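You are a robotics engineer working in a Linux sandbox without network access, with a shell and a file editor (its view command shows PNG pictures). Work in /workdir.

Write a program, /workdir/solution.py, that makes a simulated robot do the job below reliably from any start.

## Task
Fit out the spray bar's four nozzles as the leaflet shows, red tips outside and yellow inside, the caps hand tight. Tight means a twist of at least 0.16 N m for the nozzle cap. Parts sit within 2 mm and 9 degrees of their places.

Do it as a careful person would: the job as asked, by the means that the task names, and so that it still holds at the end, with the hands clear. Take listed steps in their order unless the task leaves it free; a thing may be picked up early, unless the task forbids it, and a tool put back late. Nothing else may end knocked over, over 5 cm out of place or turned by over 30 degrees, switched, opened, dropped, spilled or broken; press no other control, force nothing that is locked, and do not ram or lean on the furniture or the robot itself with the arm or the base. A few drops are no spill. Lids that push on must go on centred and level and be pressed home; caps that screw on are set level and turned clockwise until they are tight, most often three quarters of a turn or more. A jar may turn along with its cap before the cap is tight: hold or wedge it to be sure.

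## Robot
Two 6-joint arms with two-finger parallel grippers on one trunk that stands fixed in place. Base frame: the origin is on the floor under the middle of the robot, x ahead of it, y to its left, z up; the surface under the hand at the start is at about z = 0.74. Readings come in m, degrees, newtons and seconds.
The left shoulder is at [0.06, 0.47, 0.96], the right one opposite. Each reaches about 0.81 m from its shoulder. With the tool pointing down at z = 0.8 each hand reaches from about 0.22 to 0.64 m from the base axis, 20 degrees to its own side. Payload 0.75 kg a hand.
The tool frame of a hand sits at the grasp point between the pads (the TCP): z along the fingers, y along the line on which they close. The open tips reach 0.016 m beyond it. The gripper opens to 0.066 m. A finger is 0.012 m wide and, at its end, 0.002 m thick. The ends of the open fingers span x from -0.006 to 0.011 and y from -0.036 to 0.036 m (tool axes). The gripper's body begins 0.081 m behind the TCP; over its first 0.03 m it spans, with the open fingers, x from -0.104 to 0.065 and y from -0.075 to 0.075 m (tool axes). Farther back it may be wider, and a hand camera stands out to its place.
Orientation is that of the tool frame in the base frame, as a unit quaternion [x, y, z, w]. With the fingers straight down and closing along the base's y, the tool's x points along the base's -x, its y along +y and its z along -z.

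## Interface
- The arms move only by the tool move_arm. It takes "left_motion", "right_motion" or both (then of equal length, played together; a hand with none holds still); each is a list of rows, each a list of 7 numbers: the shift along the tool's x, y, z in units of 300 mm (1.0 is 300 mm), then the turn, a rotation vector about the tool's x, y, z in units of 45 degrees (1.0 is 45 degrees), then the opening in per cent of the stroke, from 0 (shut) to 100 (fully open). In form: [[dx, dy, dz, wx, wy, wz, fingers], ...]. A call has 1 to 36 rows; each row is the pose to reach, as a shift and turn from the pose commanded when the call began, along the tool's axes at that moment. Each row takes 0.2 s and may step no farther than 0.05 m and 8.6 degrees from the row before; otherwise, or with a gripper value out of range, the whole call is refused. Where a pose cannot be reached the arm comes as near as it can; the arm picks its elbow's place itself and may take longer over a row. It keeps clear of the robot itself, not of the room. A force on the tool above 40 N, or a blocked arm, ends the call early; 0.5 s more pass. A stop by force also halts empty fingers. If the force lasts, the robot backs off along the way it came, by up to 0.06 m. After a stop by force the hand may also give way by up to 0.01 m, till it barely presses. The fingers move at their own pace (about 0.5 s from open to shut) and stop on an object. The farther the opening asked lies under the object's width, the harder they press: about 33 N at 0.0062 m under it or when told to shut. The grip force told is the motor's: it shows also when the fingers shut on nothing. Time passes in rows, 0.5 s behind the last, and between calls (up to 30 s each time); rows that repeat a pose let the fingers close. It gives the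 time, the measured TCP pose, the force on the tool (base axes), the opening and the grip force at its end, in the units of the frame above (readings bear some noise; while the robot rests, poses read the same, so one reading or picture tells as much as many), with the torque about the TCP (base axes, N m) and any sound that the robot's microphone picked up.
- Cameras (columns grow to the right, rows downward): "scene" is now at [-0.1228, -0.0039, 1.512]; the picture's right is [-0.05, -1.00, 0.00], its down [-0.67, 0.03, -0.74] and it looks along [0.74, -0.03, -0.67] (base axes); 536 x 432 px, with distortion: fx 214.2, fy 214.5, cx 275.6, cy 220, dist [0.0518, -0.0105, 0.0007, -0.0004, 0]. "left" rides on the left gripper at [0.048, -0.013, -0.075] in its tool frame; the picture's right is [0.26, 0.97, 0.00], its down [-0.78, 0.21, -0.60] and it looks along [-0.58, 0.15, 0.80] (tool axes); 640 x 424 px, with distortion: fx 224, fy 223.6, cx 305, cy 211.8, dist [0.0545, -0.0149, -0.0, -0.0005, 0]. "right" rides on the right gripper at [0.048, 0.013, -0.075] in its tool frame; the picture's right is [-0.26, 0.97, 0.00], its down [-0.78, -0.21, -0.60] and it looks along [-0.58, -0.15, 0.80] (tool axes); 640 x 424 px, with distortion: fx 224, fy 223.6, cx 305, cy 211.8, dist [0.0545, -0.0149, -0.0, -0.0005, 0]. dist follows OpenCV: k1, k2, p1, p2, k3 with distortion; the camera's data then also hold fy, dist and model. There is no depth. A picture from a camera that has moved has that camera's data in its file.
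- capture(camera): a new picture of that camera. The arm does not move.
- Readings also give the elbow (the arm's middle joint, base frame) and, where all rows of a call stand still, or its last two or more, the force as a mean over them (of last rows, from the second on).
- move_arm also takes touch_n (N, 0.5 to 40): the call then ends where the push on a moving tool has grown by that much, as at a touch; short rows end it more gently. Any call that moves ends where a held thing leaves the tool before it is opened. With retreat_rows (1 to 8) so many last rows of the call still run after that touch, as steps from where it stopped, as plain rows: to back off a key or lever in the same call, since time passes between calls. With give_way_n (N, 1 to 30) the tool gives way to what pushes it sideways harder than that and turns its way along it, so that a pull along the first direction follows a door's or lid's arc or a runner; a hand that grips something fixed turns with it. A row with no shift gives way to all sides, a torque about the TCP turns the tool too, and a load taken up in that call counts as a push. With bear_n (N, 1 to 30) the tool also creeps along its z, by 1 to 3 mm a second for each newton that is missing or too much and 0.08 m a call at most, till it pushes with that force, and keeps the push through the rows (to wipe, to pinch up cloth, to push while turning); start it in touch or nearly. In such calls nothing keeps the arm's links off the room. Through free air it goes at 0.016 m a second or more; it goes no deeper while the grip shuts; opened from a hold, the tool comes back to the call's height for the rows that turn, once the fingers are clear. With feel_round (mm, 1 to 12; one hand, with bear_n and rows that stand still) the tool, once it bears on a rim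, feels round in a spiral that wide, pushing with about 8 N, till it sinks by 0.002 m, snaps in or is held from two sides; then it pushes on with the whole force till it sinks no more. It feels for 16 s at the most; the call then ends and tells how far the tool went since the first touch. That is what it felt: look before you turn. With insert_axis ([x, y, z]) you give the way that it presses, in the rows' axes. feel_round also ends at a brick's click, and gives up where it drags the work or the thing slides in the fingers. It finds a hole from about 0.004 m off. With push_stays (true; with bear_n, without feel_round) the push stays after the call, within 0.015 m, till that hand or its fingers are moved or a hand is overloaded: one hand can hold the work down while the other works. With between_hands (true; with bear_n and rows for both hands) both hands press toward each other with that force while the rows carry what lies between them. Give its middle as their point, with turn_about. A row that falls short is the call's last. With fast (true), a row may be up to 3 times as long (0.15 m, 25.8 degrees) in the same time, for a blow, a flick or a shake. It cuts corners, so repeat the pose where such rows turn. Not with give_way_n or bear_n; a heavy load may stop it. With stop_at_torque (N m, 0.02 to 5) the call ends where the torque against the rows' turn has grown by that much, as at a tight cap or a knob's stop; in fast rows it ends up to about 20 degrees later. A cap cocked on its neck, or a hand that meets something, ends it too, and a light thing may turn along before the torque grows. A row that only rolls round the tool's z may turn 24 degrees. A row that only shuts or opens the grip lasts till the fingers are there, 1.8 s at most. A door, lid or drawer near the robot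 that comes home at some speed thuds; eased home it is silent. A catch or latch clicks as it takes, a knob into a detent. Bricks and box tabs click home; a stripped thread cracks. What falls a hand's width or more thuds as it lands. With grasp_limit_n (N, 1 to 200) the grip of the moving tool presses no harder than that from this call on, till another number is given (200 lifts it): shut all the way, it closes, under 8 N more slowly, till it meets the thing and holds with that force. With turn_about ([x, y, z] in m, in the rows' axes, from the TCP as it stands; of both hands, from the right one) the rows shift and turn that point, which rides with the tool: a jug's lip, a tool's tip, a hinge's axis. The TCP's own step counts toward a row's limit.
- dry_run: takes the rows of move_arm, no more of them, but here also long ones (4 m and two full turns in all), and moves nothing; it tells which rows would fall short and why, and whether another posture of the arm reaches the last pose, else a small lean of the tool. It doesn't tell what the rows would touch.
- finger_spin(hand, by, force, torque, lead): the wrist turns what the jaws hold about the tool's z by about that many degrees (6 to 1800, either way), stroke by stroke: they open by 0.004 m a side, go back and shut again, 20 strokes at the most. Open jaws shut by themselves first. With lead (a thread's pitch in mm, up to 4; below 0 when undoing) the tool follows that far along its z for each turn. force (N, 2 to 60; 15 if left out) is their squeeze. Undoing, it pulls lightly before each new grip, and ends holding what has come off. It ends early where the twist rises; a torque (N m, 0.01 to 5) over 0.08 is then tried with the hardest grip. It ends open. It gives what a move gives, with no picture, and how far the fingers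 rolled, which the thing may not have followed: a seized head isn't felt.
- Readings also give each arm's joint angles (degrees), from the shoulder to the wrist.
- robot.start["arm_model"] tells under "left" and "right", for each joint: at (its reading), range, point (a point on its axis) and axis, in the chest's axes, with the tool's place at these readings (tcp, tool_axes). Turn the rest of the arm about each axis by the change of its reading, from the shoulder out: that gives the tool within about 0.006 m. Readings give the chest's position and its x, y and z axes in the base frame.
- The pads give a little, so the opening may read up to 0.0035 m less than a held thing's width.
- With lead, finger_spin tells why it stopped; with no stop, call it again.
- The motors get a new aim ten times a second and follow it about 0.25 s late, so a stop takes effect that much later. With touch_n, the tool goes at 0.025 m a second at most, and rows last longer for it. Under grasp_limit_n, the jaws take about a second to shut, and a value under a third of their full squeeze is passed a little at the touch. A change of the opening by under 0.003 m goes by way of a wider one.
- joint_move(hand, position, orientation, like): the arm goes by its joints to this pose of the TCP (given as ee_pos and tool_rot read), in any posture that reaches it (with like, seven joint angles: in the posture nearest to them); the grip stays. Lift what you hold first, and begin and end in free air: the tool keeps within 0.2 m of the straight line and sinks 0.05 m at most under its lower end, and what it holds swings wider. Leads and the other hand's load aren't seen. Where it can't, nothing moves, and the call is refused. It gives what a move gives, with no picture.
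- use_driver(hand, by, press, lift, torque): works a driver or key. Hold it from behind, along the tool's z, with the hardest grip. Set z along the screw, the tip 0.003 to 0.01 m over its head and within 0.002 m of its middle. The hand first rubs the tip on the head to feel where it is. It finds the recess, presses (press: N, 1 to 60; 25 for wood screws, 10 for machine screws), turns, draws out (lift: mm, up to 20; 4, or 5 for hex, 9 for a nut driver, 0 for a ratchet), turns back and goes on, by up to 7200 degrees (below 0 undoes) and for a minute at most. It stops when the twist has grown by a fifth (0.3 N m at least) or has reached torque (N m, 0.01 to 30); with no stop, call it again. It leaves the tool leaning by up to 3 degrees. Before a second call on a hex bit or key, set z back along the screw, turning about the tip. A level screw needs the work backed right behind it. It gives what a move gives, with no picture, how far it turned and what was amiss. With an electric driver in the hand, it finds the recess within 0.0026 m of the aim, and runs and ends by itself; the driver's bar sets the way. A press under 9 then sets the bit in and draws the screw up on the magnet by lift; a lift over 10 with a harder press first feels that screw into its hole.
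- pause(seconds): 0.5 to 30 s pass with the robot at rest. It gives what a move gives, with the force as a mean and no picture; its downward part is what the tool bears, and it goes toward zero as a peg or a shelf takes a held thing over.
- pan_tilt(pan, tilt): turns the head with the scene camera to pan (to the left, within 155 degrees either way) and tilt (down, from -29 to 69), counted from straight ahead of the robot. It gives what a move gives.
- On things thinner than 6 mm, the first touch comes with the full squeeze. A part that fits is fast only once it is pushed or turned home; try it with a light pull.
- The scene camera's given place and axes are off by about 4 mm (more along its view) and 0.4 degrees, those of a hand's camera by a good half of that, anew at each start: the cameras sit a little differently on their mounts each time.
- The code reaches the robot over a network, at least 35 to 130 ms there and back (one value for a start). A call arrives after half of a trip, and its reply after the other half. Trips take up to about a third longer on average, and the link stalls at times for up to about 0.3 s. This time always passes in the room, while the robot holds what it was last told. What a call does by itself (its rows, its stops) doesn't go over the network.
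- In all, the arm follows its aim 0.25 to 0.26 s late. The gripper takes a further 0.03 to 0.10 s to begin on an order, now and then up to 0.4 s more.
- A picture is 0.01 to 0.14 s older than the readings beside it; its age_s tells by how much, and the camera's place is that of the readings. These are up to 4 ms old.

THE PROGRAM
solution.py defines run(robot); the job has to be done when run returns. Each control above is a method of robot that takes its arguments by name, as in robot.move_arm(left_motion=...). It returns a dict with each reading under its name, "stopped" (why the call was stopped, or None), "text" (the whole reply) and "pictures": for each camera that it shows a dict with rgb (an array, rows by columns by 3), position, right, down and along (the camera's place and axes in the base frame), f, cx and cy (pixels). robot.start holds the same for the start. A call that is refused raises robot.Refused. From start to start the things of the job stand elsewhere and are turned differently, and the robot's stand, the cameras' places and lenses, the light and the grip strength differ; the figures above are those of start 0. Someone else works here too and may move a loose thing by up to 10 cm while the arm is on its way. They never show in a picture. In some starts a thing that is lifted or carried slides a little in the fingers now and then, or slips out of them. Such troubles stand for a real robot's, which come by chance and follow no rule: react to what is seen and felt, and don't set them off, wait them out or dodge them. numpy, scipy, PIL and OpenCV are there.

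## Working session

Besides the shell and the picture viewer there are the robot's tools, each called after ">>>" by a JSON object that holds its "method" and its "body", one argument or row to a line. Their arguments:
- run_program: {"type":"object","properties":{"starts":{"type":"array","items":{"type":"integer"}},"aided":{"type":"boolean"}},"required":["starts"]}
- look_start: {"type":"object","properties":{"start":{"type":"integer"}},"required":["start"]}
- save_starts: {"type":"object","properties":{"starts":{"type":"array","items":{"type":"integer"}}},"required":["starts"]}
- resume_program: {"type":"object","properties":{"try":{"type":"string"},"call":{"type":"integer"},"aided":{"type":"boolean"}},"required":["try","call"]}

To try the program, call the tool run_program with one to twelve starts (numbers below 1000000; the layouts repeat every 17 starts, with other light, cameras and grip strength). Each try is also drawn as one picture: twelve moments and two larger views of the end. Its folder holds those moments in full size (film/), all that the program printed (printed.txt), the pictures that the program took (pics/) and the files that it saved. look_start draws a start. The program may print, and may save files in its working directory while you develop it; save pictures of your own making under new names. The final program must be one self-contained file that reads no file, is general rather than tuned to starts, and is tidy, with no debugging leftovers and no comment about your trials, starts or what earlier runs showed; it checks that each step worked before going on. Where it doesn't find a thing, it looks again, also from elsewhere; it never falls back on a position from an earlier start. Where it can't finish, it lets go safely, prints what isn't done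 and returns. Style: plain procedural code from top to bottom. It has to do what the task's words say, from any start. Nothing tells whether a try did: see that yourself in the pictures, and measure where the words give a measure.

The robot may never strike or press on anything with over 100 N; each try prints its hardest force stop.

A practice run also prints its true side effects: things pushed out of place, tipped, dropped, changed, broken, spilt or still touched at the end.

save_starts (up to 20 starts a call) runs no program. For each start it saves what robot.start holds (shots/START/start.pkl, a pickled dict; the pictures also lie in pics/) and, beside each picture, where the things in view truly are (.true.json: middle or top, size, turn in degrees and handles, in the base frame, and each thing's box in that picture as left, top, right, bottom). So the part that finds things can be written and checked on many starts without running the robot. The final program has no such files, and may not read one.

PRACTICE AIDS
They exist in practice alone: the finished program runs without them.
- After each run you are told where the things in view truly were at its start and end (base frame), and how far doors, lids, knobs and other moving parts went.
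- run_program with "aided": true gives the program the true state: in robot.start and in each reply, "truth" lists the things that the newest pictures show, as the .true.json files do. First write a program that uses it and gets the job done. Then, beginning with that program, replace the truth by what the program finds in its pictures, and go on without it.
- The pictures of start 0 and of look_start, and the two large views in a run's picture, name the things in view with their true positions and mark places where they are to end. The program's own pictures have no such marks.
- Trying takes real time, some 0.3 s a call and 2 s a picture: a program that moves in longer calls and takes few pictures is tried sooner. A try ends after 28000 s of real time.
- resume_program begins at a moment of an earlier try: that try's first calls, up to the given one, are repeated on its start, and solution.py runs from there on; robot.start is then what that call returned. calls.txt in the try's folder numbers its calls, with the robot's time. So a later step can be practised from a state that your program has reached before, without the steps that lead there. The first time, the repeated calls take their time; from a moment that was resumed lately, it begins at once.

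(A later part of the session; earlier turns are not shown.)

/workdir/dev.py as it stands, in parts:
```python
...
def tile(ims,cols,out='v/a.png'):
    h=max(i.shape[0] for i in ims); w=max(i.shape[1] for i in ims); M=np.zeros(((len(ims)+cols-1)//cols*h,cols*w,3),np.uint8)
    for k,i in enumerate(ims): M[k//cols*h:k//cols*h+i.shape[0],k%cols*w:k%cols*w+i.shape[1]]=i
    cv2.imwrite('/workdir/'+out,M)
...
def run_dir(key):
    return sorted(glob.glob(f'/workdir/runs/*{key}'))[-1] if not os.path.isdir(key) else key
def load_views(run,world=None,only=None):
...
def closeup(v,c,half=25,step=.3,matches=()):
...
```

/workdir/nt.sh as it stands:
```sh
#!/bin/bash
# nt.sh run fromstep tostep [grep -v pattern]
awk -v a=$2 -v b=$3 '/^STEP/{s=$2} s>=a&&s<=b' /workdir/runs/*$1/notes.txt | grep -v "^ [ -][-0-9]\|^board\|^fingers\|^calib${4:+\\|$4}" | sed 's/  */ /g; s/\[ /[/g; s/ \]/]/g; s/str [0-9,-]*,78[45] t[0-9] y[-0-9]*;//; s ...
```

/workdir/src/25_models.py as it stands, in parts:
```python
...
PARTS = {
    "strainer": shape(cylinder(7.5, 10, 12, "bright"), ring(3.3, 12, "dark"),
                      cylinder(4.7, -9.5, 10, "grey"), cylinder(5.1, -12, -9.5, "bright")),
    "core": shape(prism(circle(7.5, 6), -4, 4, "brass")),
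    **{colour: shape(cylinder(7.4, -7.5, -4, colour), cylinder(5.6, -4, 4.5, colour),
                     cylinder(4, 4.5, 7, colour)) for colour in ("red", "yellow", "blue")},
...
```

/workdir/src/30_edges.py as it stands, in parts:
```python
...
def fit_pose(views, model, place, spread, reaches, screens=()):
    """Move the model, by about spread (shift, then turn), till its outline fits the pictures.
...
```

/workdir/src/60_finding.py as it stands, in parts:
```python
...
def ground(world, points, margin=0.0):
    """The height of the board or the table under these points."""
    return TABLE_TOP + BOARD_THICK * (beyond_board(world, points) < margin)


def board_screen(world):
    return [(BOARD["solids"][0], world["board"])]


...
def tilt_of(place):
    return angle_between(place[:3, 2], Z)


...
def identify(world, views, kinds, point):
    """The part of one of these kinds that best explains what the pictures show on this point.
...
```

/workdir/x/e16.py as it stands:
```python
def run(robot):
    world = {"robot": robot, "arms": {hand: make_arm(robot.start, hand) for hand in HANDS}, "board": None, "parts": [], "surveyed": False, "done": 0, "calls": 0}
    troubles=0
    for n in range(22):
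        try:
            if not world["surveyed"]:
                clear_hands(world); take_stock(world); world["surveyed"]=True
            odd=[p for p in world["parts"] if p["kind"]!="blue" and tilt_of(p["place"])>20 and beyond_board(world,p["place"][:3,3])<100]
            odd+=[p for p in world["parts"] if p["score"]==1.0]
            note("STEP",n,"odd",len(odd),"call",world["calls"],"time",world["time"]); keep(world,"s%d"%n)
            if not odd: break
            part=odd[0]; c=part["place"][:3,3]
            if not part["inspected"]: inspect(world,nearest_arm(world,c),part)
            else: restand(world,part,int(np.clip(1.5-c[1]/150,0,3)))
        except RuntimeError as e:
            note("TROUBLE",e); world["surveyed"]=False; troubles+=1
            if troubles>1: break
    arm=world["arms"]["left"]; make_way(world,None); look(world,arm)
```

>>> {"method": "run_program", "body": {
  "starts": [0,1,19,3,4,22,23,27,32],
  "aided": true
}}

```text
start 0: the program ran to its end; ended at 388 s after 177 calls; force stops 0; side effects: none; picture: runs/027_start0/film.png
truly, at the start (base frame, m): nozzle strainer middle [0.416, 0.444, 0.752], turned -18.0 degrees; swirl core middle [0.458, 0.193, 0.758], turned 150.0 degrees; red spray tip middle [0.397, -0.113, 0.761], turned -97.0 degrees; nozzle strainer middle [0.42, 0.11, 0.766], turned 74.0 degrees; swirl core middle [0.49, 0.435, 0.747], turned -2.0 degrees; yellow spray tip middle [0.297, -0.193, 0.748], turned 110.0 degrees; nozzle strainer middle [0.329, 0.267, 0.766], turned -161.0 degrees; swirl core middle [0.494, 0.381, 0.758], turned 179.0 degrees; yellow spray tip middle [0.325, -0.128, 0.761], turned -101.0 degrees; nozzle strainer middle [0.285, 0.319, 0.752], turned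 78.0 degrees; red spray tip middle [0.49, 0.13, 0.761], turned 161.0 degrees; nozzle cap middle [0.494, -0.171, 0.763], turned 151.0 degrees; nozzle cap middle [0.374, 0.235, 0.763], turned 128.0 degrees; nozzle cap middle [0.494, -0.106, 0.763], turned 25.0 degrees; nozzle cap middle [0.356, -0.239, 0.749], turned 157.0 degrees; blue spray tip middle [0.44, -0.134, 0.761], turned -90.0 degrees
truly, at the end (base frame, m): nozzle strainer middle [0.416, 0.444, 0.752], turned -18.0 degrees; swirl core middle [0.458, 0.193, 0.758], turned 150.0 degrees; red spray tip middle [0.397, -0.113, 0.761], turned -97.0 degrees; nozzle strainer middle [0.42, 0.11, 0.766], turned 74.0 degrees; nozzle strainer middle [0.329, 0.267, 0.766], turned -161.0 degrees; nozzle strainer middle [0.285, 0.319, 0.752], turned 78.0 degrees; red spray tip middle [0.49, 0.13, 0.761], turned 161.0 degrees; nozzle cap middle [0.494, -0.171, 0.763], turned 151.0 degrees; nozzle cap middle [0.374, 0.235, 0.763], turned 128.0 degrees; nozzle cap middle [0.494, -0.106, 0.763], turned 25.0 degrees; nozzle cap middle [0.356, -0.239, 0.749], turned 157.0 degrees; service kit box left front ear middle [0.376, -0.48, 0.741], turned to -0.0 degrees (shut 90.0, open 0.0); service kit box inner wall middle [0.325, -0.6, 0.741], turned to -0.0 degrees (shut 90.0, open 0.0); service kit box wall top middle [0.351, -0.6, 0.741], turned to -0.0 degrees (shut 90.0, open 0.0); service kit box front wall middle [0.378, -0.6, 0.741], turned to -0.0 degrees (shut 90.0, open 0.0); service kit box left side middle [0.463, -0.48, 0.741], turned to 0.0 degrees (shut 90.0, open 0.0)
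truly, parts that move: service kit box left front ear turns from 90 (shut) to 0 (open) degrees: -0 at the start, -0 to -0 on the way, -0 at the end; service kit box inner wall turns from 90 (shut) to 0 (open) degrees: -0 at the start, -0 to -0 on the way, -0 at the end; service kit box wall top turns from 90 (shut) to 0 (open) degrees: -0 at the start, -0 to -0 on the way, -0 at the end; service kit box front wall turns from 90 (shut) to 0 (open) degrees: -0 at the start, -0 to -0 on the way, -0 at the end; service kit box left side turns from 90 (shut) to 0 (open) degrees: 0 at the start, 0 to 0 on the way, 0 at the end; service kit box left back ear turns from 90 (shut) to 0 (open) degrees: 0 at the start, 0 to 0 on the way, 0 at the end

start 1: the program ran to its end; ended at 262 s after 109 calls; force stops 0; side effects: none; picture: runs/027_start1/film.png
truly, at the start (base frame, m): swirl core middle [0.366, -0.222, 0.758], turned -47.0 degrees; red spray tip middle [0.34, -0.02, 0.761], turned -149.0 degrees; nozzle strainer middle [0.31, 0.162, 0.766], turned 49.0 degrees; swirl core middle [0.414, 0.238, 0.758], turned -151.0 degrees; yellow spray tip middle [0.324, -0.344, 0.761], turned -37.0 degrees; nozzle strainer middle [0.365, 0.049, 0.766], turned -90.0 degrees; swirl core middle [0.445, -0.152, 0.758], turned 135.0 degrees; yellow spray tip middle [0.483, 0.076, 0.761], turned 2.0 degrees; nozzle strainer middle [0.479, 0.015, 0.766], turned -99.0 degrees; swirl core middle [0.314, 0.021, 0.758], turned 7.0 degrees; red spray tip middle [0.398, -0.276, 0.761], turned -86.0 degrees; nozzle cap middle [0.386, -0.059, 0.763], turned 132.0 degrees; nozzle cap middle [0.377, -0.131, 0.763], turned 100.0 degrees; nozzle cap middle [0.507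, -0.382, 0.749], turned 143.0 degrees; nozzle cap middle [0.294, -0.14, 0.757], turned 40.0 degrees; blue spray tip middle [0.44, -0.1, 0.761], turned -90.0 degrees
truly, at the end (base frame, m): swirl core middle [0.366, -0.222, 0.758], turned -47.0 degrees; nozzle strainer middle [0.31, 0.162, 0.766], turned 49.0 degrees; swirl core middle [0.414, 0.238, 0.758], turned -151.0 degrees; yellow spray tip middle [0.324, -0.344, 0.761], turned -37.0 degrees; nozzle strainer middle [0.365, 0.049, 0.766], turned -90.0 degrees; swirl core middle [0.445, -0.152, 0.758], turned 135.0 degrees; yellow spray tip middle [0.483, 0.076, 0.761], turned 2.0 degrees; red spray tip middle [0.398, -0.276, 0.761], turned -86.0 degrees; nozzle cap middle [0.386, -0.059, 0.763], turned 132.0 degrees; nozzle cap middle [0.377, -0.131, 0.763], turned 100.0 degrees; nozzle cap middle [0.507, -0.382, 0.749], turned 143.0 degrees; nozzle cap middle [0.426, -0.205, 0.763], turned 130.0 degrees; spark plug packet middle [0.43, -0.525, 0.75], turned -6.0 degrees; service kit box left front ear middle [0.376, -0.63, 0.741], turned to -0.0 degrees (shut 90.0, open 0.0); service kit box left side middle [0.463, -0.63, 0.741], turned to 0.0 degrees (shut 90.0, open 0.0); blue spray tip middle [0.44, -0.284, 0.761], turned -90.0 degrees
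truly, parts that move: service kit box left front ear turns from 90 (shut) to 0 (open) degrees: -0 at the start, -0 to -0 on the way, -0 at the end; service kit box left side turns from 90 (shut) to 0 (open) degrees: 0 at the start, 0 to 0 on the way, 0 at the end

start 19: the program ran to its end; ended at 518 s after 214 calls; force stops 0; side effects: none; picture: runs/027_start19/film.png
truly, at the start (base frame, m): nozzle strainer middle [0.386, 0.069, 0.766], turned -115.0 degrees; swirl core middle [0.445, 0.143, 0.758], turned -147.0 degrees; red spray tip middle [0.485, 0.185, 0.761], turned -174.0 degrees; nozzle strainer middle [0.334, 0.21, 0.752], turned -7.0 degrees; swirl core middle [0.525, 0.249, 0.758], turned 103.0 degrees; yellow spray tip middle [0.485, -0.135, 0.761], turned 21.0 degrees; nozzle strainer middle [0.395, 0.338, 0.752], turned 166.0 degrees; swirl core middle [0.371, 0.176, 0.758], turned -99.0 degrees; yellow spray tip middle [0.395, 0.021, 0.761], turned 105.0 degrees; nozzle strainer middle [0.472, 0.286, 0.766], turned 47.0 degrees; swirl core middle [0.489, 0.016, 0.758], turned -143.0 degrees; red spray tip middle [0.333, -0.308, 0.747], turned 45.0 degrees; nozzle cap middle [0.546, -0.333, 0.749], turned -96.0 degrees; nozzle cap middle [0.534, -0.108, 0.763], turned 104.0 degrees; nozzle cap middle [0.49, -0.358, 0.749], turned 54.0 degrees; nozzle cap middle [0.545, -0.244, 0.763], turned 168.0 degrees
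truly, at the end (base frame, m): nozzle strainer middle [0.386, 0.069, 0.766], turned -115.0 degrees; swirl core middle [0.445, 0.143, 0.758], turned -147.0 degrees; red spray tip middle [0.485, 0.185, 0.761], turned -174.0 degrees; nozzle strainer middle [0.334, 0.21, 0.752], turned -7.0 degrees; yellow spray tip middle [0.485, -0.135, 0.761], turned 21.0 degrees; nozzle strainer middle [0.395, 0.338, 0.752], turned 166.0 degrees; swirl core middle [0.371, 0.176, 0.758], turned -99.0 degrees; nozzle strainer middle [0.472, 0.286, 0.766], turned 47.0 degrees; nozzle cap middle [0.546, -0.333, 0.749], turned -96.0 degrees; nozzle cap middle [0.534, -0.108, 0.763], turned 104.0 degrees; nozzle cap middle [0.49, -0.358, 0.749], turned 54.0 degrees; nozzle cap middle [0.545, -0.244, 0.763], turned 168.0 degrees; spark plug packet middle [0.48, -0.475, 0.75], turned -6.0 degrees; service kit box left front ear middle [0.426, -0.58, 0.741], turned to -0.0 degrees (shut 90.0, open 0.0); service kit box left side middle [0.514, -0.58, 0.741], turned to 0.0 degrees (shut 90.0, open 0.0); service kit box inner wall middle [0.375, -0.7, 0.741], turned to -0.0 degrees (shut 90.0, open 0.0)
truly, parts that move: service kit box left front ear turns from 90 (shut) to 0 (open) degrees: -0 at the start, -0 to -0 on the way, -0 at the end; service kit box left side turns from 90 (shut) to 0 (open) degrees: 0 at the start, 0 to 0 on the way, 0 at the end; service kit box inner wall turns from 90 (shut) to 0 (open) degrees: -0 at the start, -0 to -0 on the way, -0 at the end

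start 3: the program ran to its end; ended at 227 s after 98 calls; force stops 0; side effects: none; picture: runs/027_start3/film.png
truly, at the start (base frame, m): nozzle strainer middle [0.453, 0.103, 0.766], turned -117.0 degrees; swirl core middle [0.423, 0.233, 0.758], turned -99.0 degrees; nozzle strainer middle [0.54, 0.0, 0.766], turned 73.0 degrees; swirl core middle [0.542, 0.082, 0.758], turned 36.0 degrees; yellow spray tip middle [0.528, -0.171, 0.761], turned 46.0 degrees; nozzle strainer middle [0.389, -0.021, 0.766], turned 21.0 degrees; swirl core middle [0.436, 0.047, 0.758], turned -103.0 degrees; yellow spray tip middle [0.475, 0.026, 0.761], turned -167.0 degrees; nozzle strainer middle [0.439, 0.298, 0.766], turned 146.0 degrees; swirl core middle [0.529, 0.281, 0.758], turned 97.0 degrees; red spray tip middle [0.346, -0.223, 0.748], turned 107.0 degrees; nozzle cap middle [0.405, -0.36, 0.749], turned -107.0 degrees; nozzle cap middle [0.465, -0.326, 0.749], turned -9.0 degrees; nozzle cap middle [0.51, -0.117, 0.763], turned 22.0 degrees; nozzle cap middle [0.549, -0.359, 0.749], turned 138.0 degrees; spray bar board middle [0.505, 0.01, 0.752], turned -90.0 degrees
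truly, at the end (base frame, m): nozzle strainer middle [0.453, 0.103, 0.766], turned -117.0 degrees; swirl core middle [0.423, 0.233, 0.758], turned -99.0 degrees; nozzle strainer middle [0.54, 0.0, 0.766], turned 73.0 degrees; nozzle strainer middle [0.389, -0.021, 0.766], turned 21.0 degrees; nozzle strainer middle [0.439, 0.298, 0.766], turned 146.0 degrees; red spray tip middle [0.346, -0.223, 0.748], turned 107.0 degrees; nozzle cap middle [0.405, -0.119, 0.769], turned 37.0 degrees; nozzle cap middle [0.465, -0.326, 0.749], turned -9.0 degrees; nozzle cap middle [0.51, -0.117, 0.763], turned 22.0 degrees; nozzle cap middle [0.549, -0.359, 0.749], turned 138.0 degrees; spark plug packet middle [0.48, -0.475, 0.75], turned -6.0 degrees; service kit box left front ear middle [0.426, -0.58, 0.741], turned to -0.0 degrees (shut 90.0, open 0.0); service kit box left side middle [0.513, -0.58, 0.741], turned to 0.0 degrees (shut 90.0, open 0.0); service kit box inner wall middle [0.375, -0.7, 0.741], turned to -0.0 degrees (shut 90.0, open 0.0); service kit box wall top middle [0.401, -0.7, 0.741], turned to -0.0 degrees (shut 90.0, open 0.0); service kit box front wall middle [0.428, -0.7, 0.741], turned to -0.0 degrees (shut 90.0, open 0.0)
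truly, parts that move: service kit box left front ear turns from 90 (shut) to 0 (open) degrees: -0 at the start, -0 to -0 on the way, -0 at the end; service kit box left side turns from 90 (shut) to 0 (open) degrees: 0 at the start, 0 to 0 on the way, 0 at the end; service kit box inner wall turns from 90 (shut) to 0 (open) degrees: -0 at the start, -0 to -0 on the way, -0 at the end; service kit box wall top turns from 90 (shut) to 0 (open) degrees: -0 at the start, -0 to -0 on the way, -0 at the end; service kit box front wall turns from 90 (shut) to 0 (open) degrees: -0 at the start, -0 to -0 on the way, -0 at the end

start 4: the program ran to its end; ended at 299 s after 140 calls; force stops 0; side effects: none; picture: runs/027_start4/film.png
truly, at the start (base frame, m): nozzle strainer middle [0.306, -0.089, 0.766], turned -142.0 degrees; swirl core middle [0.345, 0.064, 0.758], turned 93.0 degrees; nozzle strainer middle [0.481, 0.364, 0.766], turned -127.0 degrees; swirl core middle [0.442, 0.349, 0.758], turned -67.0 degrees; yellow spray tip middle [0.421, -0.031, 0.761], turned -51.0 degrees; nozzle strainer middle [0.481, -0.067, 0.766], turned -111.0 degrees; swirl core middle [0.346, 0.406, 0.744], turned -118.0 degrees; yellow spray tip middle [0.323, 0.109, 0.761], turned -95.0 degrees; nozzle strainer middle [0.272, 0.227, 0.746], turned 84.0 degrees; swirl core middle [0.322, 0.322, 0.758], turned -109.0 degrees; red spray tip middle [0.483, -0.291, 0.748], turned 24.0 degrees; nozzle cap middle [0.35, -0.279, 0.756], turned 157.0 degrees; nozzle cap middle [0.417, 0.118, 0.763], turned -95.0 degrees; nozzle cap middle [0.343, 0.004, 0.763], turned -3.0 degrees; nozzle cap middle [0.392, -0.175, 0.763], turned -56.0 degrees; spray bar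 board middle [0.455, 0.06, 0.752], turned -90.0 degrees
truly, at the end (base frame, m): nozzle strainer middle [0.306, -0.089, 0.766], turned -142.0 degrees; red spray tip middle [0.431, -0.32, 0.748], turned -47.0 degrees; nozzle strainer middle [0.481, 0.364, 0.766], turned -127.0 degrees; nozzle strainer middle [0.481, -0.067, 0.766], turned -111.0 degrees; swirl core middle [0.346, 0.406, 0.744], turned -118.0 degrees; nozzle strainer middle [0.359, 0.151, 0.766], turned 28.0 degrees; swirl core middle [0.322, 0.322, 0.758], turned -109.0 degrees; nozzle cap middle [0.35, -0.279, 0.756], turned 157.0 degrees; nozzle cap middle [0.417, 0.118, 0.763], turned -95.0 degrees; nozzle cap middle [0.343, 0.004, 0.763], turned -3.0 degrees; nozzle cap middle [0.392, -0.175, 0.763], turned -56.0 degrees; service kit box left front ear middle [0.376, -0.53, 0.741], turned to -0.0 degrees (shut 90.0, open 0.0); spark plug packet middle [0.43, -0.425, 0.75], turned -6.0 degrees; service kit box left side middle [0.464, -0.53, 0.741], turned to 0.0 degrees (shut 90.0, open 0.0); service kit box inner wall middle [0.325, -0.65, 0.741], turned to -0.0 degrees (shut 90.0, open 0.0); service kit box wall top middle [0.351, -0.65, 0.741], turned to -0.0 degrees (shut 90.0, open 0.0)
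truly, parts that move: service kit box left front ear turns from 90 (shut) to 0 (open) degrees: -0 at the start, -0 to -0 on the way, -0 at the end; service kit box left side turns from 90 (shut) to 0 (open) degrees: 0 at the start, 0 to 0 on the way, 0 at the end; service kit box inner wall turns from 90 (shut) to 0 (open) degrees: -0 at the start, -0 to -0 on the way, -0 at the end; service kit box wall top turns from 90 (shut) to 0 (open) degrees: -0 at the start, -0 to -0 on the way, -0 at the end

start 22: the program ran to its end; ended at 365 s after 158 calls; force stops 0; side effects: none; picture: runs/027_start22/film.png
truly, at the start (base frame, m): nozzle strainer middle [0.579, 0.273, 0.766], turned -114.0 degrees; swirl core middle [0.544, -0.199, 0.758], turned 69.0 degrees; red spray tip middle [0.464, 0.031, 0.761], turned -101.0 degrees; nozzle strainer middle [0.538, 0.021, 0.766], turned -23.0 degrees; swirl core middle [0.478, -0.181, 0.758], turned 17.0 degrees; nozzle strainer middle [0.521, 0.318, 0.766], turned -139.0 degrees; swirl core middle [0.371, 0.178, 0.758], turned -43.0 degrees; yellow spray tip middle [0.415, -0.308, 0.761], turned 70.0 degrees; nozzle strainer middle [0.335, 0.121, 0.752], turned -95.0 degrees; swirl core middle [0.347, 0.09, 0.747], turned 30.0 degrees; red spray tip middle [0.41, 0.02, 0.761], turned 7.0 degrees; nozzle cap middle [0.398, 0.082, 0.763], turned 120.0 degrees; nozzle cap middle [0.51, 0.179, 0.763], turned 157.0 degrees; nozzle cap middle [0.332, -0.253, 0.755], turned -83.0 degrees; nozzle cap middle [0.468, -0.344, 0.749], turned 36.0 degrees; blue spray tip middle [0.49, -0.05, 0.761], turned -90.0 degrees
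truly, at the end (base frame, m): swirl core middle [0.478, -0.181, 0.758], turned 17.0 degrees; swirl core middle [0.371, 0.178, 0.758], turned -43.0 degrees; yellow spray tip middle [0.415, -0.308, 0.761], turned 70.0 degrees; nozzle cap middle [0.398, 0.082, 0.763], turned 120.0 degrees; nozzle cap middle [0.51, 0.179, 0.763], turned 157.0 degrees; nozzle cap middle [0.332, -0.253, 0.755], turned -83.0 degrees; nozzle cap middle [0.468, -0.344, 0.749], turned 36.0 degrees; spark plug packet middle [0.48, -0.475, 0.75], turned -6.0 degrees; service kit box left front ear middle [0.426, -0.58, 0.741], turned to -0.0 degrees (shut 90.0, open 0.0); service kit box left side middle [0.514, -0.58, 0.741], turned to 0.0 degrees (shut 90.0, open 0.0); service kit box inner wall middle [0.375, -0.7, 0.741], turned to -0.0 degrees (shut 90.0, open 0.0); service kit box wall top middle [0.401, -0.7, 0.741], turned to -0.0 degrees (shut 90.0, open 0.0); service kit box front wall middle [0.428, -0.7, 0.741], turned to -0.0 degrees (shut 90.0, open 0.0); fuel filter packet middle [0.6, -0.475, 0.75], turned -85.0 degrees; service kit box middle [0.514, -0.7, 0.741], turned -90.0 degrees; service kit box left back ear middle [0.598, -0.58, 0.741], turned to 0.0 degrees (shut 90.0, open 0.0)
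truly, parts that move: service kit box left front ear turns from 90 (shut) to 0 (open) degrees: -0 at the start, -0 to -0 on the way, -0 at the end; service kit box left side turns from 90 (shut) to 0 (open) degrees: 0 at the start, 0 to 0 on the way, 0 at the end; service kit box left back ear turns from 90 (shut) to 0 (open) degrees: 0 at the start, 0 to 0 on the way, 0 at the end; service kit box front wall turns from 90 (shut) to 0 (open) degrees: -0 at the start, -0 to -0 on the way, -0 at the end; service kit box inner wall turns from 90 (shut) to 0 (open) degrees: -0 at the start, -0 to -0 on the way, -0 at the end; service kit box wall top turns from 90 (shut) to 0 (open) degrees: -0 at the start, -0 to -0 on the way, -0 at the end

start 23: the program ran to its end; ended at 403 s after 179 calls; force stops 0; side effects: none; picture: runs/027_start23/film.png
truly, at the start (base frame, m): nozzle strainer middle [0.357, 0.259, 0.766], turned 73.0 degrees; swirl core middle [0.297, -0.244, 0.747], turned 167.0 degrees; red spray tip middle [0.451, -0.428, 0.748], turned 94.0 degrees; nozzle strainer middle [0.46, 0.25, 0.766], turned 118.0 degrees; swirl core middle [0.408, 0.061, 0.758], turned 100.0 degrees; yellow spray tip middle [0.487, -0.23, 0.761], turned 85.0 degrees; nozzle strainer middle [0.327, -0.116, 0.766], turned -88.0 degrees; swirl core middle [0.307, 0.186, 0.758], turned 178.0 degrees; yellow spray tip middle [0.408, -0.206, 0.761], turned -112.0 degrees; nozzle strainer middle [0.404, 0.22, 0.766], turned 111.0 degrees; swirl core middle [0.345, 0.048, 0.758], turned -97.0 degrees; red spray tip middle [0.29, -0.16, 0.748], turned 18.0 degrees; nozzle cap middle [0.288, -0.012, 0.755], turned -86.0 degrees; nozzle cap middle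 [0.379, -0.141, 0.763], turned -109.0 degrees; nozzle cap middle [0.35, -0.265, 0.763], turned -38.0 degrees; nozzle cap middle [0.42, -0.022, 0.763], turned 42.0 degrees
truly, at the end (base frame, m): nozzle strainer middle [0.357, 0.259, 0.766], turned 73.0 degrees; yellow spray tip middle [0.408, -0.206, 0.761], turned -112.0 degrees; nozzle strainer middle [0.404, 0.22, 0.766], turned 111.0 degrees; nozzle cap middle [0.288, -0.012, 0.755], turned -86.0 degrees; nozzle cap middle [0.379, -0.141, 0.763], turned -109.0 degrees; nozzle cap middle [0.35, -0.265, 0.763], turned -38.0 degrees; nozzle cap middle [0.42, -0.022, 0.763], turned 42.0 degrees; spark plug packet middle [0.43, -0.525, 0.75], turned -6.0 degrees; service kit box left front ear middle [0.376, -0.63, 0.741], turned to -0.0 degrees (shut 90.0, open 0.0); service kit box left side middle [0.463, -0.63, 0.741], turned to 0.0 degrees (shut 90.0, open 0.0); blue spray tip middle [0.44, -0.284, 0.761], turned -90.0 degrees; fuel filter packet middle [0.55, -0.525, 0.75], turned -85.0 degrees; service kit box left back ear middle [0.548, -0.63, 0.741], turned to 0.0 degrees (shut 90.0, open 0.0); service kit box inner wall middle [0.325, -0.75, 0.741], turned to -0.0 degrees (shut 90.0, open 0.0); service kit box wall top middle [0.351, -0.75, 0.741], turned to -0.0 degrees (shut 90.0, open 0.0); service kit box front wall middle [0.378, -0.75, 0.741], turned to -0.0 degrees (shut 90.0, open 0.0)
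truly, parts that move: service kit box left front ear turns from 90 (shut) to 0 (open) degrees: -0 at the start, -0 to -0 on the way, -0 at the end; service kit box left side turns from 90 (shut) to 0 (open) degrees: 0 at the start, 0 to 0 on the way, 0 at the end; service kit box left back ear turns from 90 (shut) to 0 (open) degrees: 0 at the start, 0 to 0 on the way, 0 at the end; service kit box inner wall turns from 90 (shut) to 0 (open) degrees: -0 at the start, -0 to -0 on the way, -0 at the end; service kit box wall top turns from 90 (shut) to 0 (open) degrees: -0 at the start, -0 to -0 on the way, -0 at the end; service kit box front wall turns from 90 (shut) to 0 (open) degrees: -0 at the start, -0 to -0 on the way, -0 at the end

start 27: the program ran to its end; ended at 414 s after 169 calls; force stops 0; side effects: none; picture: runs/027_start27/film.png
truly, at the start (base frame, m): nozzle strainer middle [0.467, 0.398, 0.746], turned 130.0 degrees; swirl core middle [0.412, 0.187, 0.758], turned 51.0 degrees; red spray tip middle [0.37, 0.095, 0.761], turned -121.0 degrees; nozzle strainer middle [0.34, 0.241, 0.766], turned -163.0 degrees; swirl core middle [0.478, -0.017, 0.758], turned 126.0 degrees; yellow spray tip middle [0.382, 0.015, 0.761], turned -47.0 degrees; nozzle strainer middle [0.316, 0.001, 0.766], turned -42.0 degrees; swirl core middle [0.507, 0.254, 0.758], turned 38.0 degrees; yellow spray tip middle [0.37, -0.175, 0.761], turned -46.0 degrees; nozzle strainer middle [0.277, 0.156, 0.746], turned -49.0 degrees; swirl core middle [0.489, 0.149, 0.758], turned 161.0 degrees; red spray tip middle [0.468, -0.287, 0.748], turned -163.0 degrees; nozzle cap middle [0.318, -0.279, 0.749], turned -54.0 degrees; nozzle cap middle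 [0.405, -0.096, 0.763], turned -70.0 degrees; nozzle cap middle [0.294, 0.095, 0.757], turned -25.0 degrees; nozzle cap middle [0.308, -0.129, 0.763], turned -34.0 degrees
truly, at the end (base frame, m): swirl core middle [0.412, 0.187, 0.758], turned 51.0 degrees; nozzle strainer middle [0.34, 0.241, 0.766], turned -163.0 degrees; yellow spray tip middle [0.37, -0.175, 0.761], turned -46.0 degrees; swirl core middle [0.489, 0.149, 0.758], turned 161.0 degrees; nozzle cap middle [0.318, -0.279, 0.749], turned -54.0 degrees; nozzle cap middle [0.405, -0.096, 0.763], turned -70.0 degrees; nozzle cap middle [0.362, 0.15, 0.763], turned -4.0 degrees; nozzle cap middle [0.308, -0.129, 0.763], turned -34.0 degrees; service kit box left front ear middle [0.376, -0.53, 0.741], turned to -0.0 degrees (shut 90.0, open 0.0); spark plug packet middle [0.43, -0.425, 0.75], turned -6.0 degrees; service kit box left side middle [0.463, -0.53, 0.741], turned to 0.0 degrees (shut 90.0, open 0.0); service kit box wall top middle [0.351, -0.65, 0.741], turned to -0.0 degrees (shut 90.0, open 0.0); service kit box inner wall middle [0.325, -0.65, 0.741], turned to -0.0 degrees (shut 90.0, open 0.0); service kit box front wall middle [0.378, -0.65, 0.741], turned to -0.0 degrees (shut 90.0, open 0.0); fuel filter packet middle [0.55, -0.425, 0.75], turned -85.0 degrees; service kit box middle [0.463, -0.65, 0.741], turned -90.0 degrees
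truly, parts that move: service kit box left front ear turns from 90 (shut) to 0 (open) degrees: -0 at the start, -0 to -0 on the way, -0 at the end; service kit box left side turns from 90 (shut) to 0 (open) degrees: 0 at the start, 0 to 0 on the way, 0 at the end; service kit box inner wall turns from 90 (shut) to 0 (open) degrees: -0 at the start, -0 to -0 on the way, -0 at the end; service kit box left back ear turns from 90 (shut) to 0 (open) degrees: 0 at the start, 0 to 0 on the way, 0 at the end; service kit box wall top turns from 90 (shut) to 0 (open) degrees: -0 at the start, -0 to -0 on the way, -0 at the end; service kit box front wall turns from 90 (shut) to 0 (open) degrees: -0 at the start, -0 to -0 on the way, -0 at the end

start 32: the program ran to its end; ended at 580 s after 223 calls; force stops 0; side effects: none; picture: runs/027_start32/film.png
truly, at the start (base frame, m): nozzle strainer middle [0.409, 0.276, 0.766], turned 98.0 degrees; swirl core middle [0.482, -0.086, 0.758], turned 171.0 degrees; red spray tip middle [0.423, 0.144, 0.761], turned -37.0 degrees; nozzle strainer middle [0.481, 0.298, 0.752], turned 120.0 degrees; swirl core middle [0.3, 0.034, 0.747], turned -87.0 degrees; yellow spray tip middle [0.286, -0.167, 0.748], turned 60.0 degrees; nozzle strainer middle [0.332, 0.254, 0.766], turned 92.0 degrees; swirl core middle [0.402, -0.135, 0.758], turned 51.0 degrees; yellow spray tip middle [0.325, 0.083, 0.761], turned 83.0 degrees; nozzle strainer middle [0.45, 0.238, 0.766], turned 39.0 degrees; swirl core middle [0.378, 0.067, 0.758], turned -45.0 degrees; red spray tip middle [0.309, -0.113, 0.761], turned 9.0 degrees; nozzle cap middle [0.466, -0.039, 0.763], turned 177.0 degrees; nozzle cap middle [0.359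, -0.221, 0.763], turned -23.0 degrees; nozzle cap middle [0.293, -0.24, 0.756], turned -110.0 degrees; nozzle cap middle [0.483, -0.409, 0.749], turned 89.0 degrees
truly, at the end (base frame, m): nozzle strainer middle [0.409, 0.276, 0.766], turned 98.0 degrees; swirl core middle [0.482, -0.086, 0.758], turned 171.0 degrees; red spray tip middle [0.423, 0.144, 0.761], turned -37.0 degrees; nozzle strainer middle [0.332, 0.254, 0.766], turned 92.0 degrees; swirl core middle [0.402, -0.135, 0.758], turned 51.0 degrees; nozzle strainer middle [0.45, 0.238, 0.766], turned 39.0 degrees; nozzle cap middle [0.466, -0.039, 0.763], turned 177.0 degrees; nozzle cap middle [0.359, -0.221, 0.763], turned -23.0 degrees; nozzle cap middle [0.374, -0.041, 0.763], turned 41.0 degrees; nozzle cap middle [0.36, -0.101, 0.763], turned 115.0 degrees; spark plug packet middle [0.43, -0.525, 0.75], turned -6.0 degrees; service kit box left front ear middle [0.376, -0.63, 0.741], turned to -0.0 degrees (shut 90.0, open 0.0); service kit box left side middle [0.464, -0.63, 0.741], turned to 0.0 degrees (shut 90.0, open 0.0); blue spray tip middle [0.44, -0.284, 0.761], turned -90.0 degrees; fuel filter packet middle [0.55, -0.525, 0.75], turned -85.0 degrees; service kit box left back ear middle [0.548, -0.63, 0.741], turned to 0.0 degrees (shut 90.0, open 0.0)
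truly, parts that move: service kit box left front ear turns from 90 (shut) to 0 (open) degrees: -0 at the start, -0 to -0 on the way, -0 at the end; service kit box left side turns from 90 (shut) to 0 (open) degrees: 0 at the start, 0 to 0 on the way, 0 at the end; service kit box left back ear turns from 90 (shut) to 0 (open) degrees: 0 at the start, 0 to 0 on the way, 0 at the end; service kit box left lid wing turns from 90 (shut) to 0 (open) degrees: 0 at the start, 0 to 0 on the way, 0 at the end
```

```bash
cd /workdir; for s in 0 19 3 4 22 23; do echo == $s; ./nt.sh 027_start$s 0 99 "^parts\|^reset" | sed 's/^STEP \([0-9]*\) odd \([0-9]*\) call \([0-9]*\).*/#\1 c\3/' | tr '\n' '|' | sed 's/|#/\n#/g'; echo; done
```

```text
== 0
#0 c71| inspect core [31, 32, 33, 34] 0.7 [485.6 435.5 747.4] tilt 89.2 89.2 T:cor 490,435,747 t90 y-2
#1 c80| indirect -50.69| refit 35 0.6 [0.5 -0.0 -0.0]| refit 36 0.6 [-0.0 0.1 -0.0]|TROUBLE the fingers did not get down to a core
#2 c157| inspect core [67, 68, 69, 70] 0.7 [486.2 435.7 747.2] tilt 85.3 87.3 T:cor 490,435,747 t90 y-2
#3 c166| indirect -53.72| refit 71 0.6 [0.5 0.0 0.0]| refit 72 0.6 [0.3 0.0 0.0]|TROUBLE the fingers did not get down to a core|
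== 19
#0 c66| inspect red [29, 30, 31, 32] 0.7 [336.0 -307.6 746.4] tilt 180.0 39.2 T:red 333,-308,747 t180 y45
#1 c76| indirect -26.48| refit 33 0.7 [0.4 0.3 0.5]| refit 34 0.7 [0.2 -0.1 0.]| pick right red 204 40 err [0.0 0.4 0.0] 2 T:red 333,-308,747 t180 y45| closed 13.9 [0.5 -0.0 -0.3]| in hand 35 0.6 [0.7 -0.1 0.4] turn 3.8 T:red 413,-111,773 t94 y-158| set down [414.8 -108.9 761.0] tilt 98.2 gap 0.5 [-0.8 0.2 -0.2]
#2 c91| inspect red [36, 37, 38, 39] 0.8 [412.5 -106.6 760.2] tilt 104.6 126.5 T:red 411,-109,761 t103 y176
#3 c101| indirect 2.72| refit 40 0.6 [0.9 -0.8 0.0]| refit 41 0.5 [0.1 0.2 -0.]| pick right red 307 40 err [0.8 0.4 0.8] 2 T:red 411,-109,761 t103 y176| closed 13.9 [0.9 1.2 0.7]|HINDRANCE stopped in row 13 (right hand): the held thing left the tool; the commanded pose is now the measured one None|TROUBLE the robot reports: stopped in row 13 (right hand): the held thing left the tool; the commanded pose is now the measured one
#4 c176| inspect red [70, 71, 72, 73] 0.8 [420.1 -156.2 760.6] tilt 106.6 95.3 T:red 419,-158,761 t103 y164
#5 c184| indirect 0.12| refit 74 0.6 [0.9 -0.5 -0.0]| refit 75 0.6 [-0.0 -0.1 -0.0]| pick right red 275 40 err [-0.2 -0.9 0.0] 4 T:red 419,-158,761 t103 y164| closed 13.9 [-0.9 -0.9 -0.1]| in hand 76 0.7 [0.2 -0.4 0.0] turn 5.8 T:red 412,-108,775 t19 y100| set down [412.3 -108.7 761.5] tilt 30.2 gap -0.5 [0.3 -0.4 -0.0]
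#6 c202| inspect red [77, 78, 79, 80] 0.9 [413.5 -107.0 762.4] tilt 0.0 -166.0 T:red 413,-108,761 t0 y101
#7 c212|
== 3
#0 c66| inspect cap [29, 30, 31] 0.5 [401.6 -359.7 747.5] tilt 180.0 44.3 T:cap 405,-360,749 t180 y-107
#1 c72| indirect -26.48| refit 32 0.5 [1.4 -1.0 1.4]| refit 33 0.5 [-0.1 1.5 -0.]| pick right cap 216 40 err [-0.7 -0.4 -0.7] 3 T:cap 405,-360,749 t180 y-107| closed 30.3 [-0.9 -0.7 -0.9]| in hand 34 0.6 [0.1 -0.2 -1.1] turn 1.5 T:cap 411,-112,781 t94 y31| set down [409.0 -109.5 769.5] tilt 95.6 gap 0.1 [-0.5 0.8 -0.8]
#2 c86| inspect cap [35, 36, 37, 38] 0.1 [409.1 -110.0 760.3] tilt 0.0 10.8 T:cap 405,-119,769 t90 y37
#3 c96|
== 4
#0 c71| inspect cap [31, 32, 33, 34] 0.4 [350.2 -276.1 754.2] tilt 97.2 -107.8 T:cap 350,-279,756 t90 y157
#1 c80| inspect strainer [35, 36, 37] 0.6 [270.4 228.8 746.4] tilt 79.6 -161.6 T:str 272,227,746 t83 y84
#2 c88| indirect -5.77| refit 38 0.7 [-0.1 -0.5 -0.1]| refit 39 0.8 [-0.0 0.1 -0.2]| pick left strainer -162 0 err [-0.4 1.0 -0.2] 5 T:str 272,227,746 t83 y84| closed 13.9 [-0.7 0.5 0.2]| in hand 40 0.6 [-1.0 -0.0 1.1] turn -4.0 T:str 362,149,774 t94 y135| set down [361.2 151.7 761.5] tilt 94.0 gap -0.6 [-0.1 0.4 -1.5]
#3 c108| inspect strainer [41, 42, 43, 44] 0.5 [361.5 152.0 760.6] tilt 82.3 -148.0 T:str 362,150,760 t83 y92
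#4 c117| indirect 11.52| refit 45 0.7 [0.1 -0.3 0.0]| refit 46 0.7 [-0.2 -0.1 -0.4]| pick left strainer 32 40 err [0.2 -0.6 -0.2] 2 T:str 362,150,760 t83 y92| closed 13.9 [0.1 0.0 -0.1]| in hand 47 0.6 [-1.3 0.5 4.3] turn -1.0 T:str 361,150,776 t1 y28| set down [357.8 152.4 766.] tilt 1.4 gap -1.8 [0.5 -1.1 -0.8]
#5 c130| inspect strainer [48, 49, 50, 51] 0.6 [358.3 152.7 765.9] tilt 0.0 -2.1 T:str 359,151,766 t0 y28
#6 c138|
== 22
#0 c66| inspect core [29, 30, 31, 32] 0.7 [345.5 90.2 747.2] tilt 47.8 158.9 T:cor 347,90,747 t40 y30
#1 c75| indirect -inf|TROUBLE a core is out of reach
#2 c138| inspect core [61, 62, 63, 64] 0.7 [345.9 89.9 746.5] tilt 38.0 166.8 T:cor 347,90,747 t40 y30
#3 c147| indirect -26.96| refit 65 0.6 [-1.2 -0.4 0.0]| refit 66 0.7 [-0.3 0.5 0.0]|TROUBLE the fingers did not get down to a core|
== 23
#0 c71| inspect core [31, 32, 33, 34] 0.7 [298.3 -243.8 746.2] tilt 32.5 -174.1 T:cor 297,-244,747 t37 y167
#1 c80| indirect 4.67| refit 35 0.7 [0.1 -0.4 0.0]| refit 36 0.6 [-0.6 -0.8 -0.1]|TROUBLE the fingers did not get down to a core
#2 c157| inspect core [67, 68, 69, 70] 0.7 [298.1 -243.9 746.3] tilt 31.7 -164.7 T:cor 297,-244,747 t36 y167
#3 c166| indirect -6.43| refit 71 0.4 [3.3 0.1 -0.0]| refit 72 0.4 [-1.5 0.0 0.0]|TROUBLE the fingers did not get down to a core|
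```

```bash
cd /workdir && cat > no.sh <<'E'
#!/bin/bash
# no.sh run starts... : notes of odd-pose experiments, one line a step
r=$1; shift; for s in $@; do echo == $s; ./nt.sh ${r}_start$s 0 99 "^parts\|^reset${V:+\\|$V}" | sed 's/^STEP \([0-9]*\) [a-z]* \([0-9]*\) call \([0-9]*\).*/#\1 c\3/' | tr '\n' '|' | sed 's/|#/\n#/g'; echo; done
E
chmod +x no.sh; V=refit ./no.sh 027 1 27 32
cat > t15.py <<'E'
from dev import *
# t15.py run pkl n:x,y,z ... close-ups
ims=[]
for spec in sys.argv[1:]:
    r,pk,ns,c=spec.split(':'); run=run_dir(r); w=pickle.load(open(f'{run}/{pk}.pkl','rb'))
    for v in load_views(run,w,only=[int(n) for n in ns.split(',')]): ims.append(np.clip(closeup(v,np.array(eval(c),float),float(os.environ.get('H',30)),float(os.environ.get('H',30))/110)*1.4,0,255).astype(np.uint8))
tile(ims,int(os.environ.get('C',6)))
E
python3 t15.py 027_start0:s1:31,32,33,34,35,36:486,435,747 027_start22:s3:61,62,63,64,65,66:346,90,747 027_start23:s1:31,32,33,34,35,36:298,-244,747 027_start4:s1:31,32,33,34:350,-277,755 027_start3:s1:29,30:402,-360,749
```

```text
== 1
#0 c71| inspect cap [31, 32, 33, 34] 0.6 [288.2 -142.5 756.5] tilt 38.2 179.7 T:cap 294,-140,757 t37 y40
#1 c80| indirect 10.08| pick right cap 360 0 err [0.0 0.1 0.3] 3 T:cap 294,-140,757 t37 y40| closed 30.3 [0.8 0.8 -0.1]| in hand 37 0.6 [-0.3 -0.1 -0.0] turn -0.3 T:cap 425,-204,775 t1 y130| set down [420.7 -206.9 763.] tilt 0.6 gap 0.1 [-0.0 -0.7 0.2]
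#2 c97| inspect cap [38, 39, 40, 41] 0.6 [420.1 -207.5 762.6] tilt 0.0 -124.6 T:cap 426,-205,763 t0 y130
#3 c107|
== 27
#0 c71| inspect cap [31, 32, 33, 34] 0.6 [294.3 92.7 756.6] tilt 42.0 178.8 T:cap 294,95,757 t41 y-25
#1 c80| indirect 10.08| pick left cap 359 0 err [0.6 -0.3 0.1] 4 T:cap 294,95,757 t41 y-25| closed 30.0 [0.6 0.1 -0.0]| in hand 37 0.8 [-0.5 0.0 -0.5] turn -0.3 T:cap 363,151,775 t1 y-4| set down [363.3 146.7 763.] tilt 1.2 gap 0.4 [-1.3 -0.2 -0.7]
#2 c96| inspect strainer [38, 39, 40, 41] 0.5 [471.4 393.8 746.3] tilt 87.1 63.3 T:str 467,398,746 t83 y130
#3 c105| indirect 8.3| pick left strainer 243 33 err [0.8 -0.6 -0.9] 1 T:str 467,398,746 t83 y130| closed 14.1 [0.3 -0.0 -0.0]| in hand 44 0.7 [-2.5 0.3 1.7] turn -11.9 T:str 412,59,773 t84 y-77| set down [411.1 54.0 761.5] tilt 77.9 gap -1.4 [0.5 0.9 -0.8]
#4 c120| inspect strainer [45, 46, 47, 48] 0.5 [410.5 53.9 760.4] tilt 78.1 -147.7 T:str 412,58,760 t83 y-82
#5 c130| indirect 11.87| pick right strainer 32 33 err [0.3 0.4 -0.2] 2 T:str 412,58,760 t83 y-82| closed 14.1 [0.4 1.2 0.4]| in hand 51 0.6 [0.2 -0.5 1.4] turn 1.8 T:str 359,-44,777 t8 y-10| set down [358.1 -47.9 766.] tilt 2.7 gap -0.7 [0.5 -0.6 -0.9]
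#6 c147| inspect cap [52, 53, 54, 55] 0.6 [362.3 146.3 762.3] tilt 0.0 67.6 T:cap 362,150,763 t0 y-4
#7 c156| inspect strainer [56, 57, 58, 59] 0.7 [355.2 -47.3 765.7] tilt 0.0 -167.8 T:str 358,-44,766 t0 y-10
#8 c167|
== 32
#0 c71| inspect core [31, 32, 33, 34] 0.7 [298.6 34.9 747.9] tilt 87.8 -179.4 T:cor 300,34,747 t90 y-87
#1 c80| indirect -21.68| pick left core 1 0 err [0.3 -0.0 -0.9] 4 T:cor 300,34,747 t90 y-87| closed 13.8 [-0.3 -0.8 -0.5]| in hand 37 0.7 [-0.4 0.0 -0.0] turn -4.3 T:cor 361,125,774 t92 y123| set down [358.5 127.3 761.4] tilt 85.6 gap 0.2 [0.6 -0.2 -0.3]
#2 c97| inspect cap [38, 39, 40, 41] 0.7 [484.9 -407.1 750.0] tilt 180.0 -47.6 T:cap 483,-409,749 t180 y89
#3 c106| indirect -26.48| pick right cap 252 40 err [-0.6 -0.9 -0.1] 2 T:cap 483,-409,749 t180 y89| closed 29.6 [-0.2 -0.6 -1.3]| in hand 44 0.6 [1.0 -0.0 0.2] turn -0.9 T:cap 362,-102,780 t97 y-163| set down [361.2 -99.1 769.7] tilt 94.1 gap -0.8 [0.1 0.7 -0.2]
#4 c119| inspect cap [45, 46, 47, 48] 0.7 [293.7 -238.2 755.9] tilt 37.3 179.9 T:cap 293,-240,756 t36 y-110
#5 c128| indirect 10.08| pick right cap 360 0 err [0.4 0.6 -0.1] 2 T:cap 293,-240,756 t36 y-110| closed 30.2 [0.3 0.7 -0.0]| in hand 51 0.6 [-0.1 0.0 0.3] turn 0.2 T:cap 373,-39,775 t0 y41| set down [373.1 -38.1 763.] tilt 0.2 gap 0.0 [0.4 0.2 -0.8]
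#6 c143| inspect core [52, 53, 54, 55] 0.7 [357.9 127.3 760.8] tilt 85.3 -141.1 T:cor 361,126,761 t90 y121
#7 c153| indirect 11.37| pick left core 39 40 err [0.6 0.5 -0.4] 2 T:cor 361,126,761 t90 y121| closed 14.3 [0.0 0.2 -0.0]| in hand 58 0.6 [0.3 0.0 0.3] turn 6.6 T:cor 361,127,770 t172 y164| set down [359.4 127.3 758.] tilt 11.0 gap -0.7 [-0.3 -0.4 0.0]
#8 c166| inspect cap [59, 60, 61, 62] 0.4 [363.8 -101.4 769.7] tilt 85.7 132.2 T:cap 365,-104,770 t90 y-139
#9 c176| indirect 11.19| pick right cap 312 40 err [0.8 0.0 0.2] 2 T:cap 365,-104,770 t90 y-139| closed 29.6 [0.1 -0.1 -0.0]| in hand 65 0.5 [0.2 0.1 1.2] turn 4.6 T:cap 362,-97,777 t5 y116| set down [360.9 -98.5 763.] tilt 10.5 gap -1.7 [0.2 0.7 -0.4]
#10 c191| inspect cap [66, 67, 68, 69] 0.7 [372.4 -38.5 762.0] tilt 0.0 -13.4 T:cap 374,-41,763 t0 y41
#11 c201| inspect core [70, 71, 72, 73] 0.6 [359.6 126.7 757.3] tilt 0.0 94.4 T:cor 362,125,758 t180 y163
#12 c210| inspect cap [74, 75, 76, 77] 0.7 [359.5 -98.9 762.2] tilt 0.0 -101.0 T:cap 360,-101,763 t0 y115
#13 c221|
```

View /workdir/v/a.png

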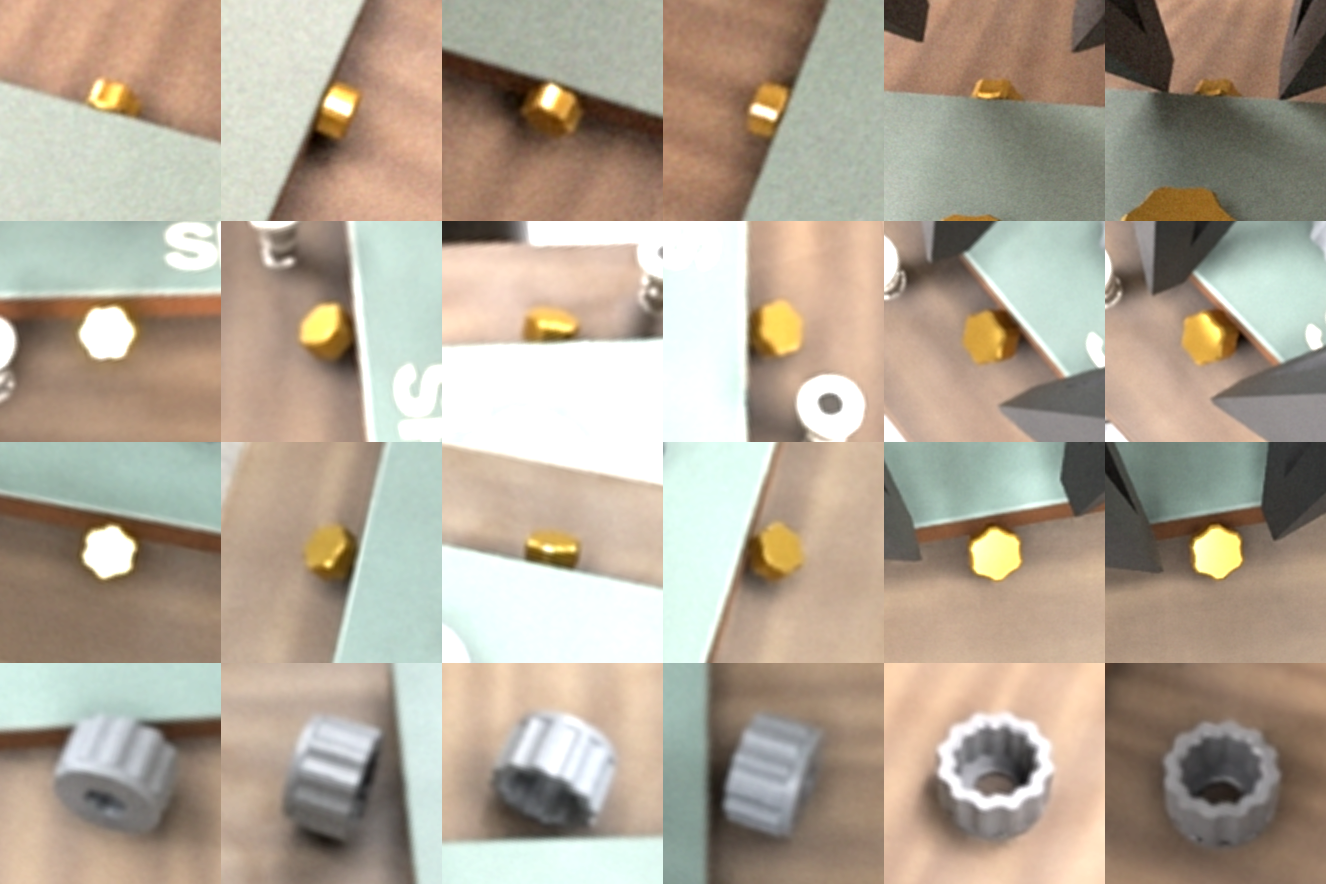

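```bash
cd /workdir && cat > t16.py <<'E'
from dev import *
cases=[('027_start4','s1',(31,32,33,34),(350,-277)),('027_start3','s2',(35,36,37,38),(402,-119)),('027_start32','s8',(59,60,61,62),(364,-101)),('027_start3','s1',(29,30,31),(402,-360)),('027_start1','s2',(38,39,40,41),(420,-207))]
data=[]
for r,pk,ns,c in cases:
    run=run_dir(r); w=pickle.load(open(f'{run}/{pk}.pkl','rb')); V=load_views(run,w,only=ns); c=np.r_[c,0.]; c[2]=ground(w,c)
    p=identify(w,V,['cap'],c); data.append((w,V,p)); print(r,p['score'],tilt_of(p['place']))
pickle.dump(data,open('/tmp/caps.pkl','wb'))
ims=[]
for w,V,p in data:
    for v in V:
        pl,m=fit_pose([v],PARTS['cap'],p['place'],[.5,.5,.5,0,0,0],(3,2),board_screen(w))
        ims.append(np.clip(closeup(v,pl[:3,3],24,.22,[m])*1.3,0,255).astype(np.uint8))
tile(ims[:18],6)
E
python3 t16.py
```

```text
027_start4 0.45981641546828145 95.22871191724921
027_start3 0.5023139384802291 90.42965035532974
027_start32 0.5218707016638623 88.51865114791734
027_start3 0.5224663282137438 180.0
027_start1 0.686757894394503 0.0
```

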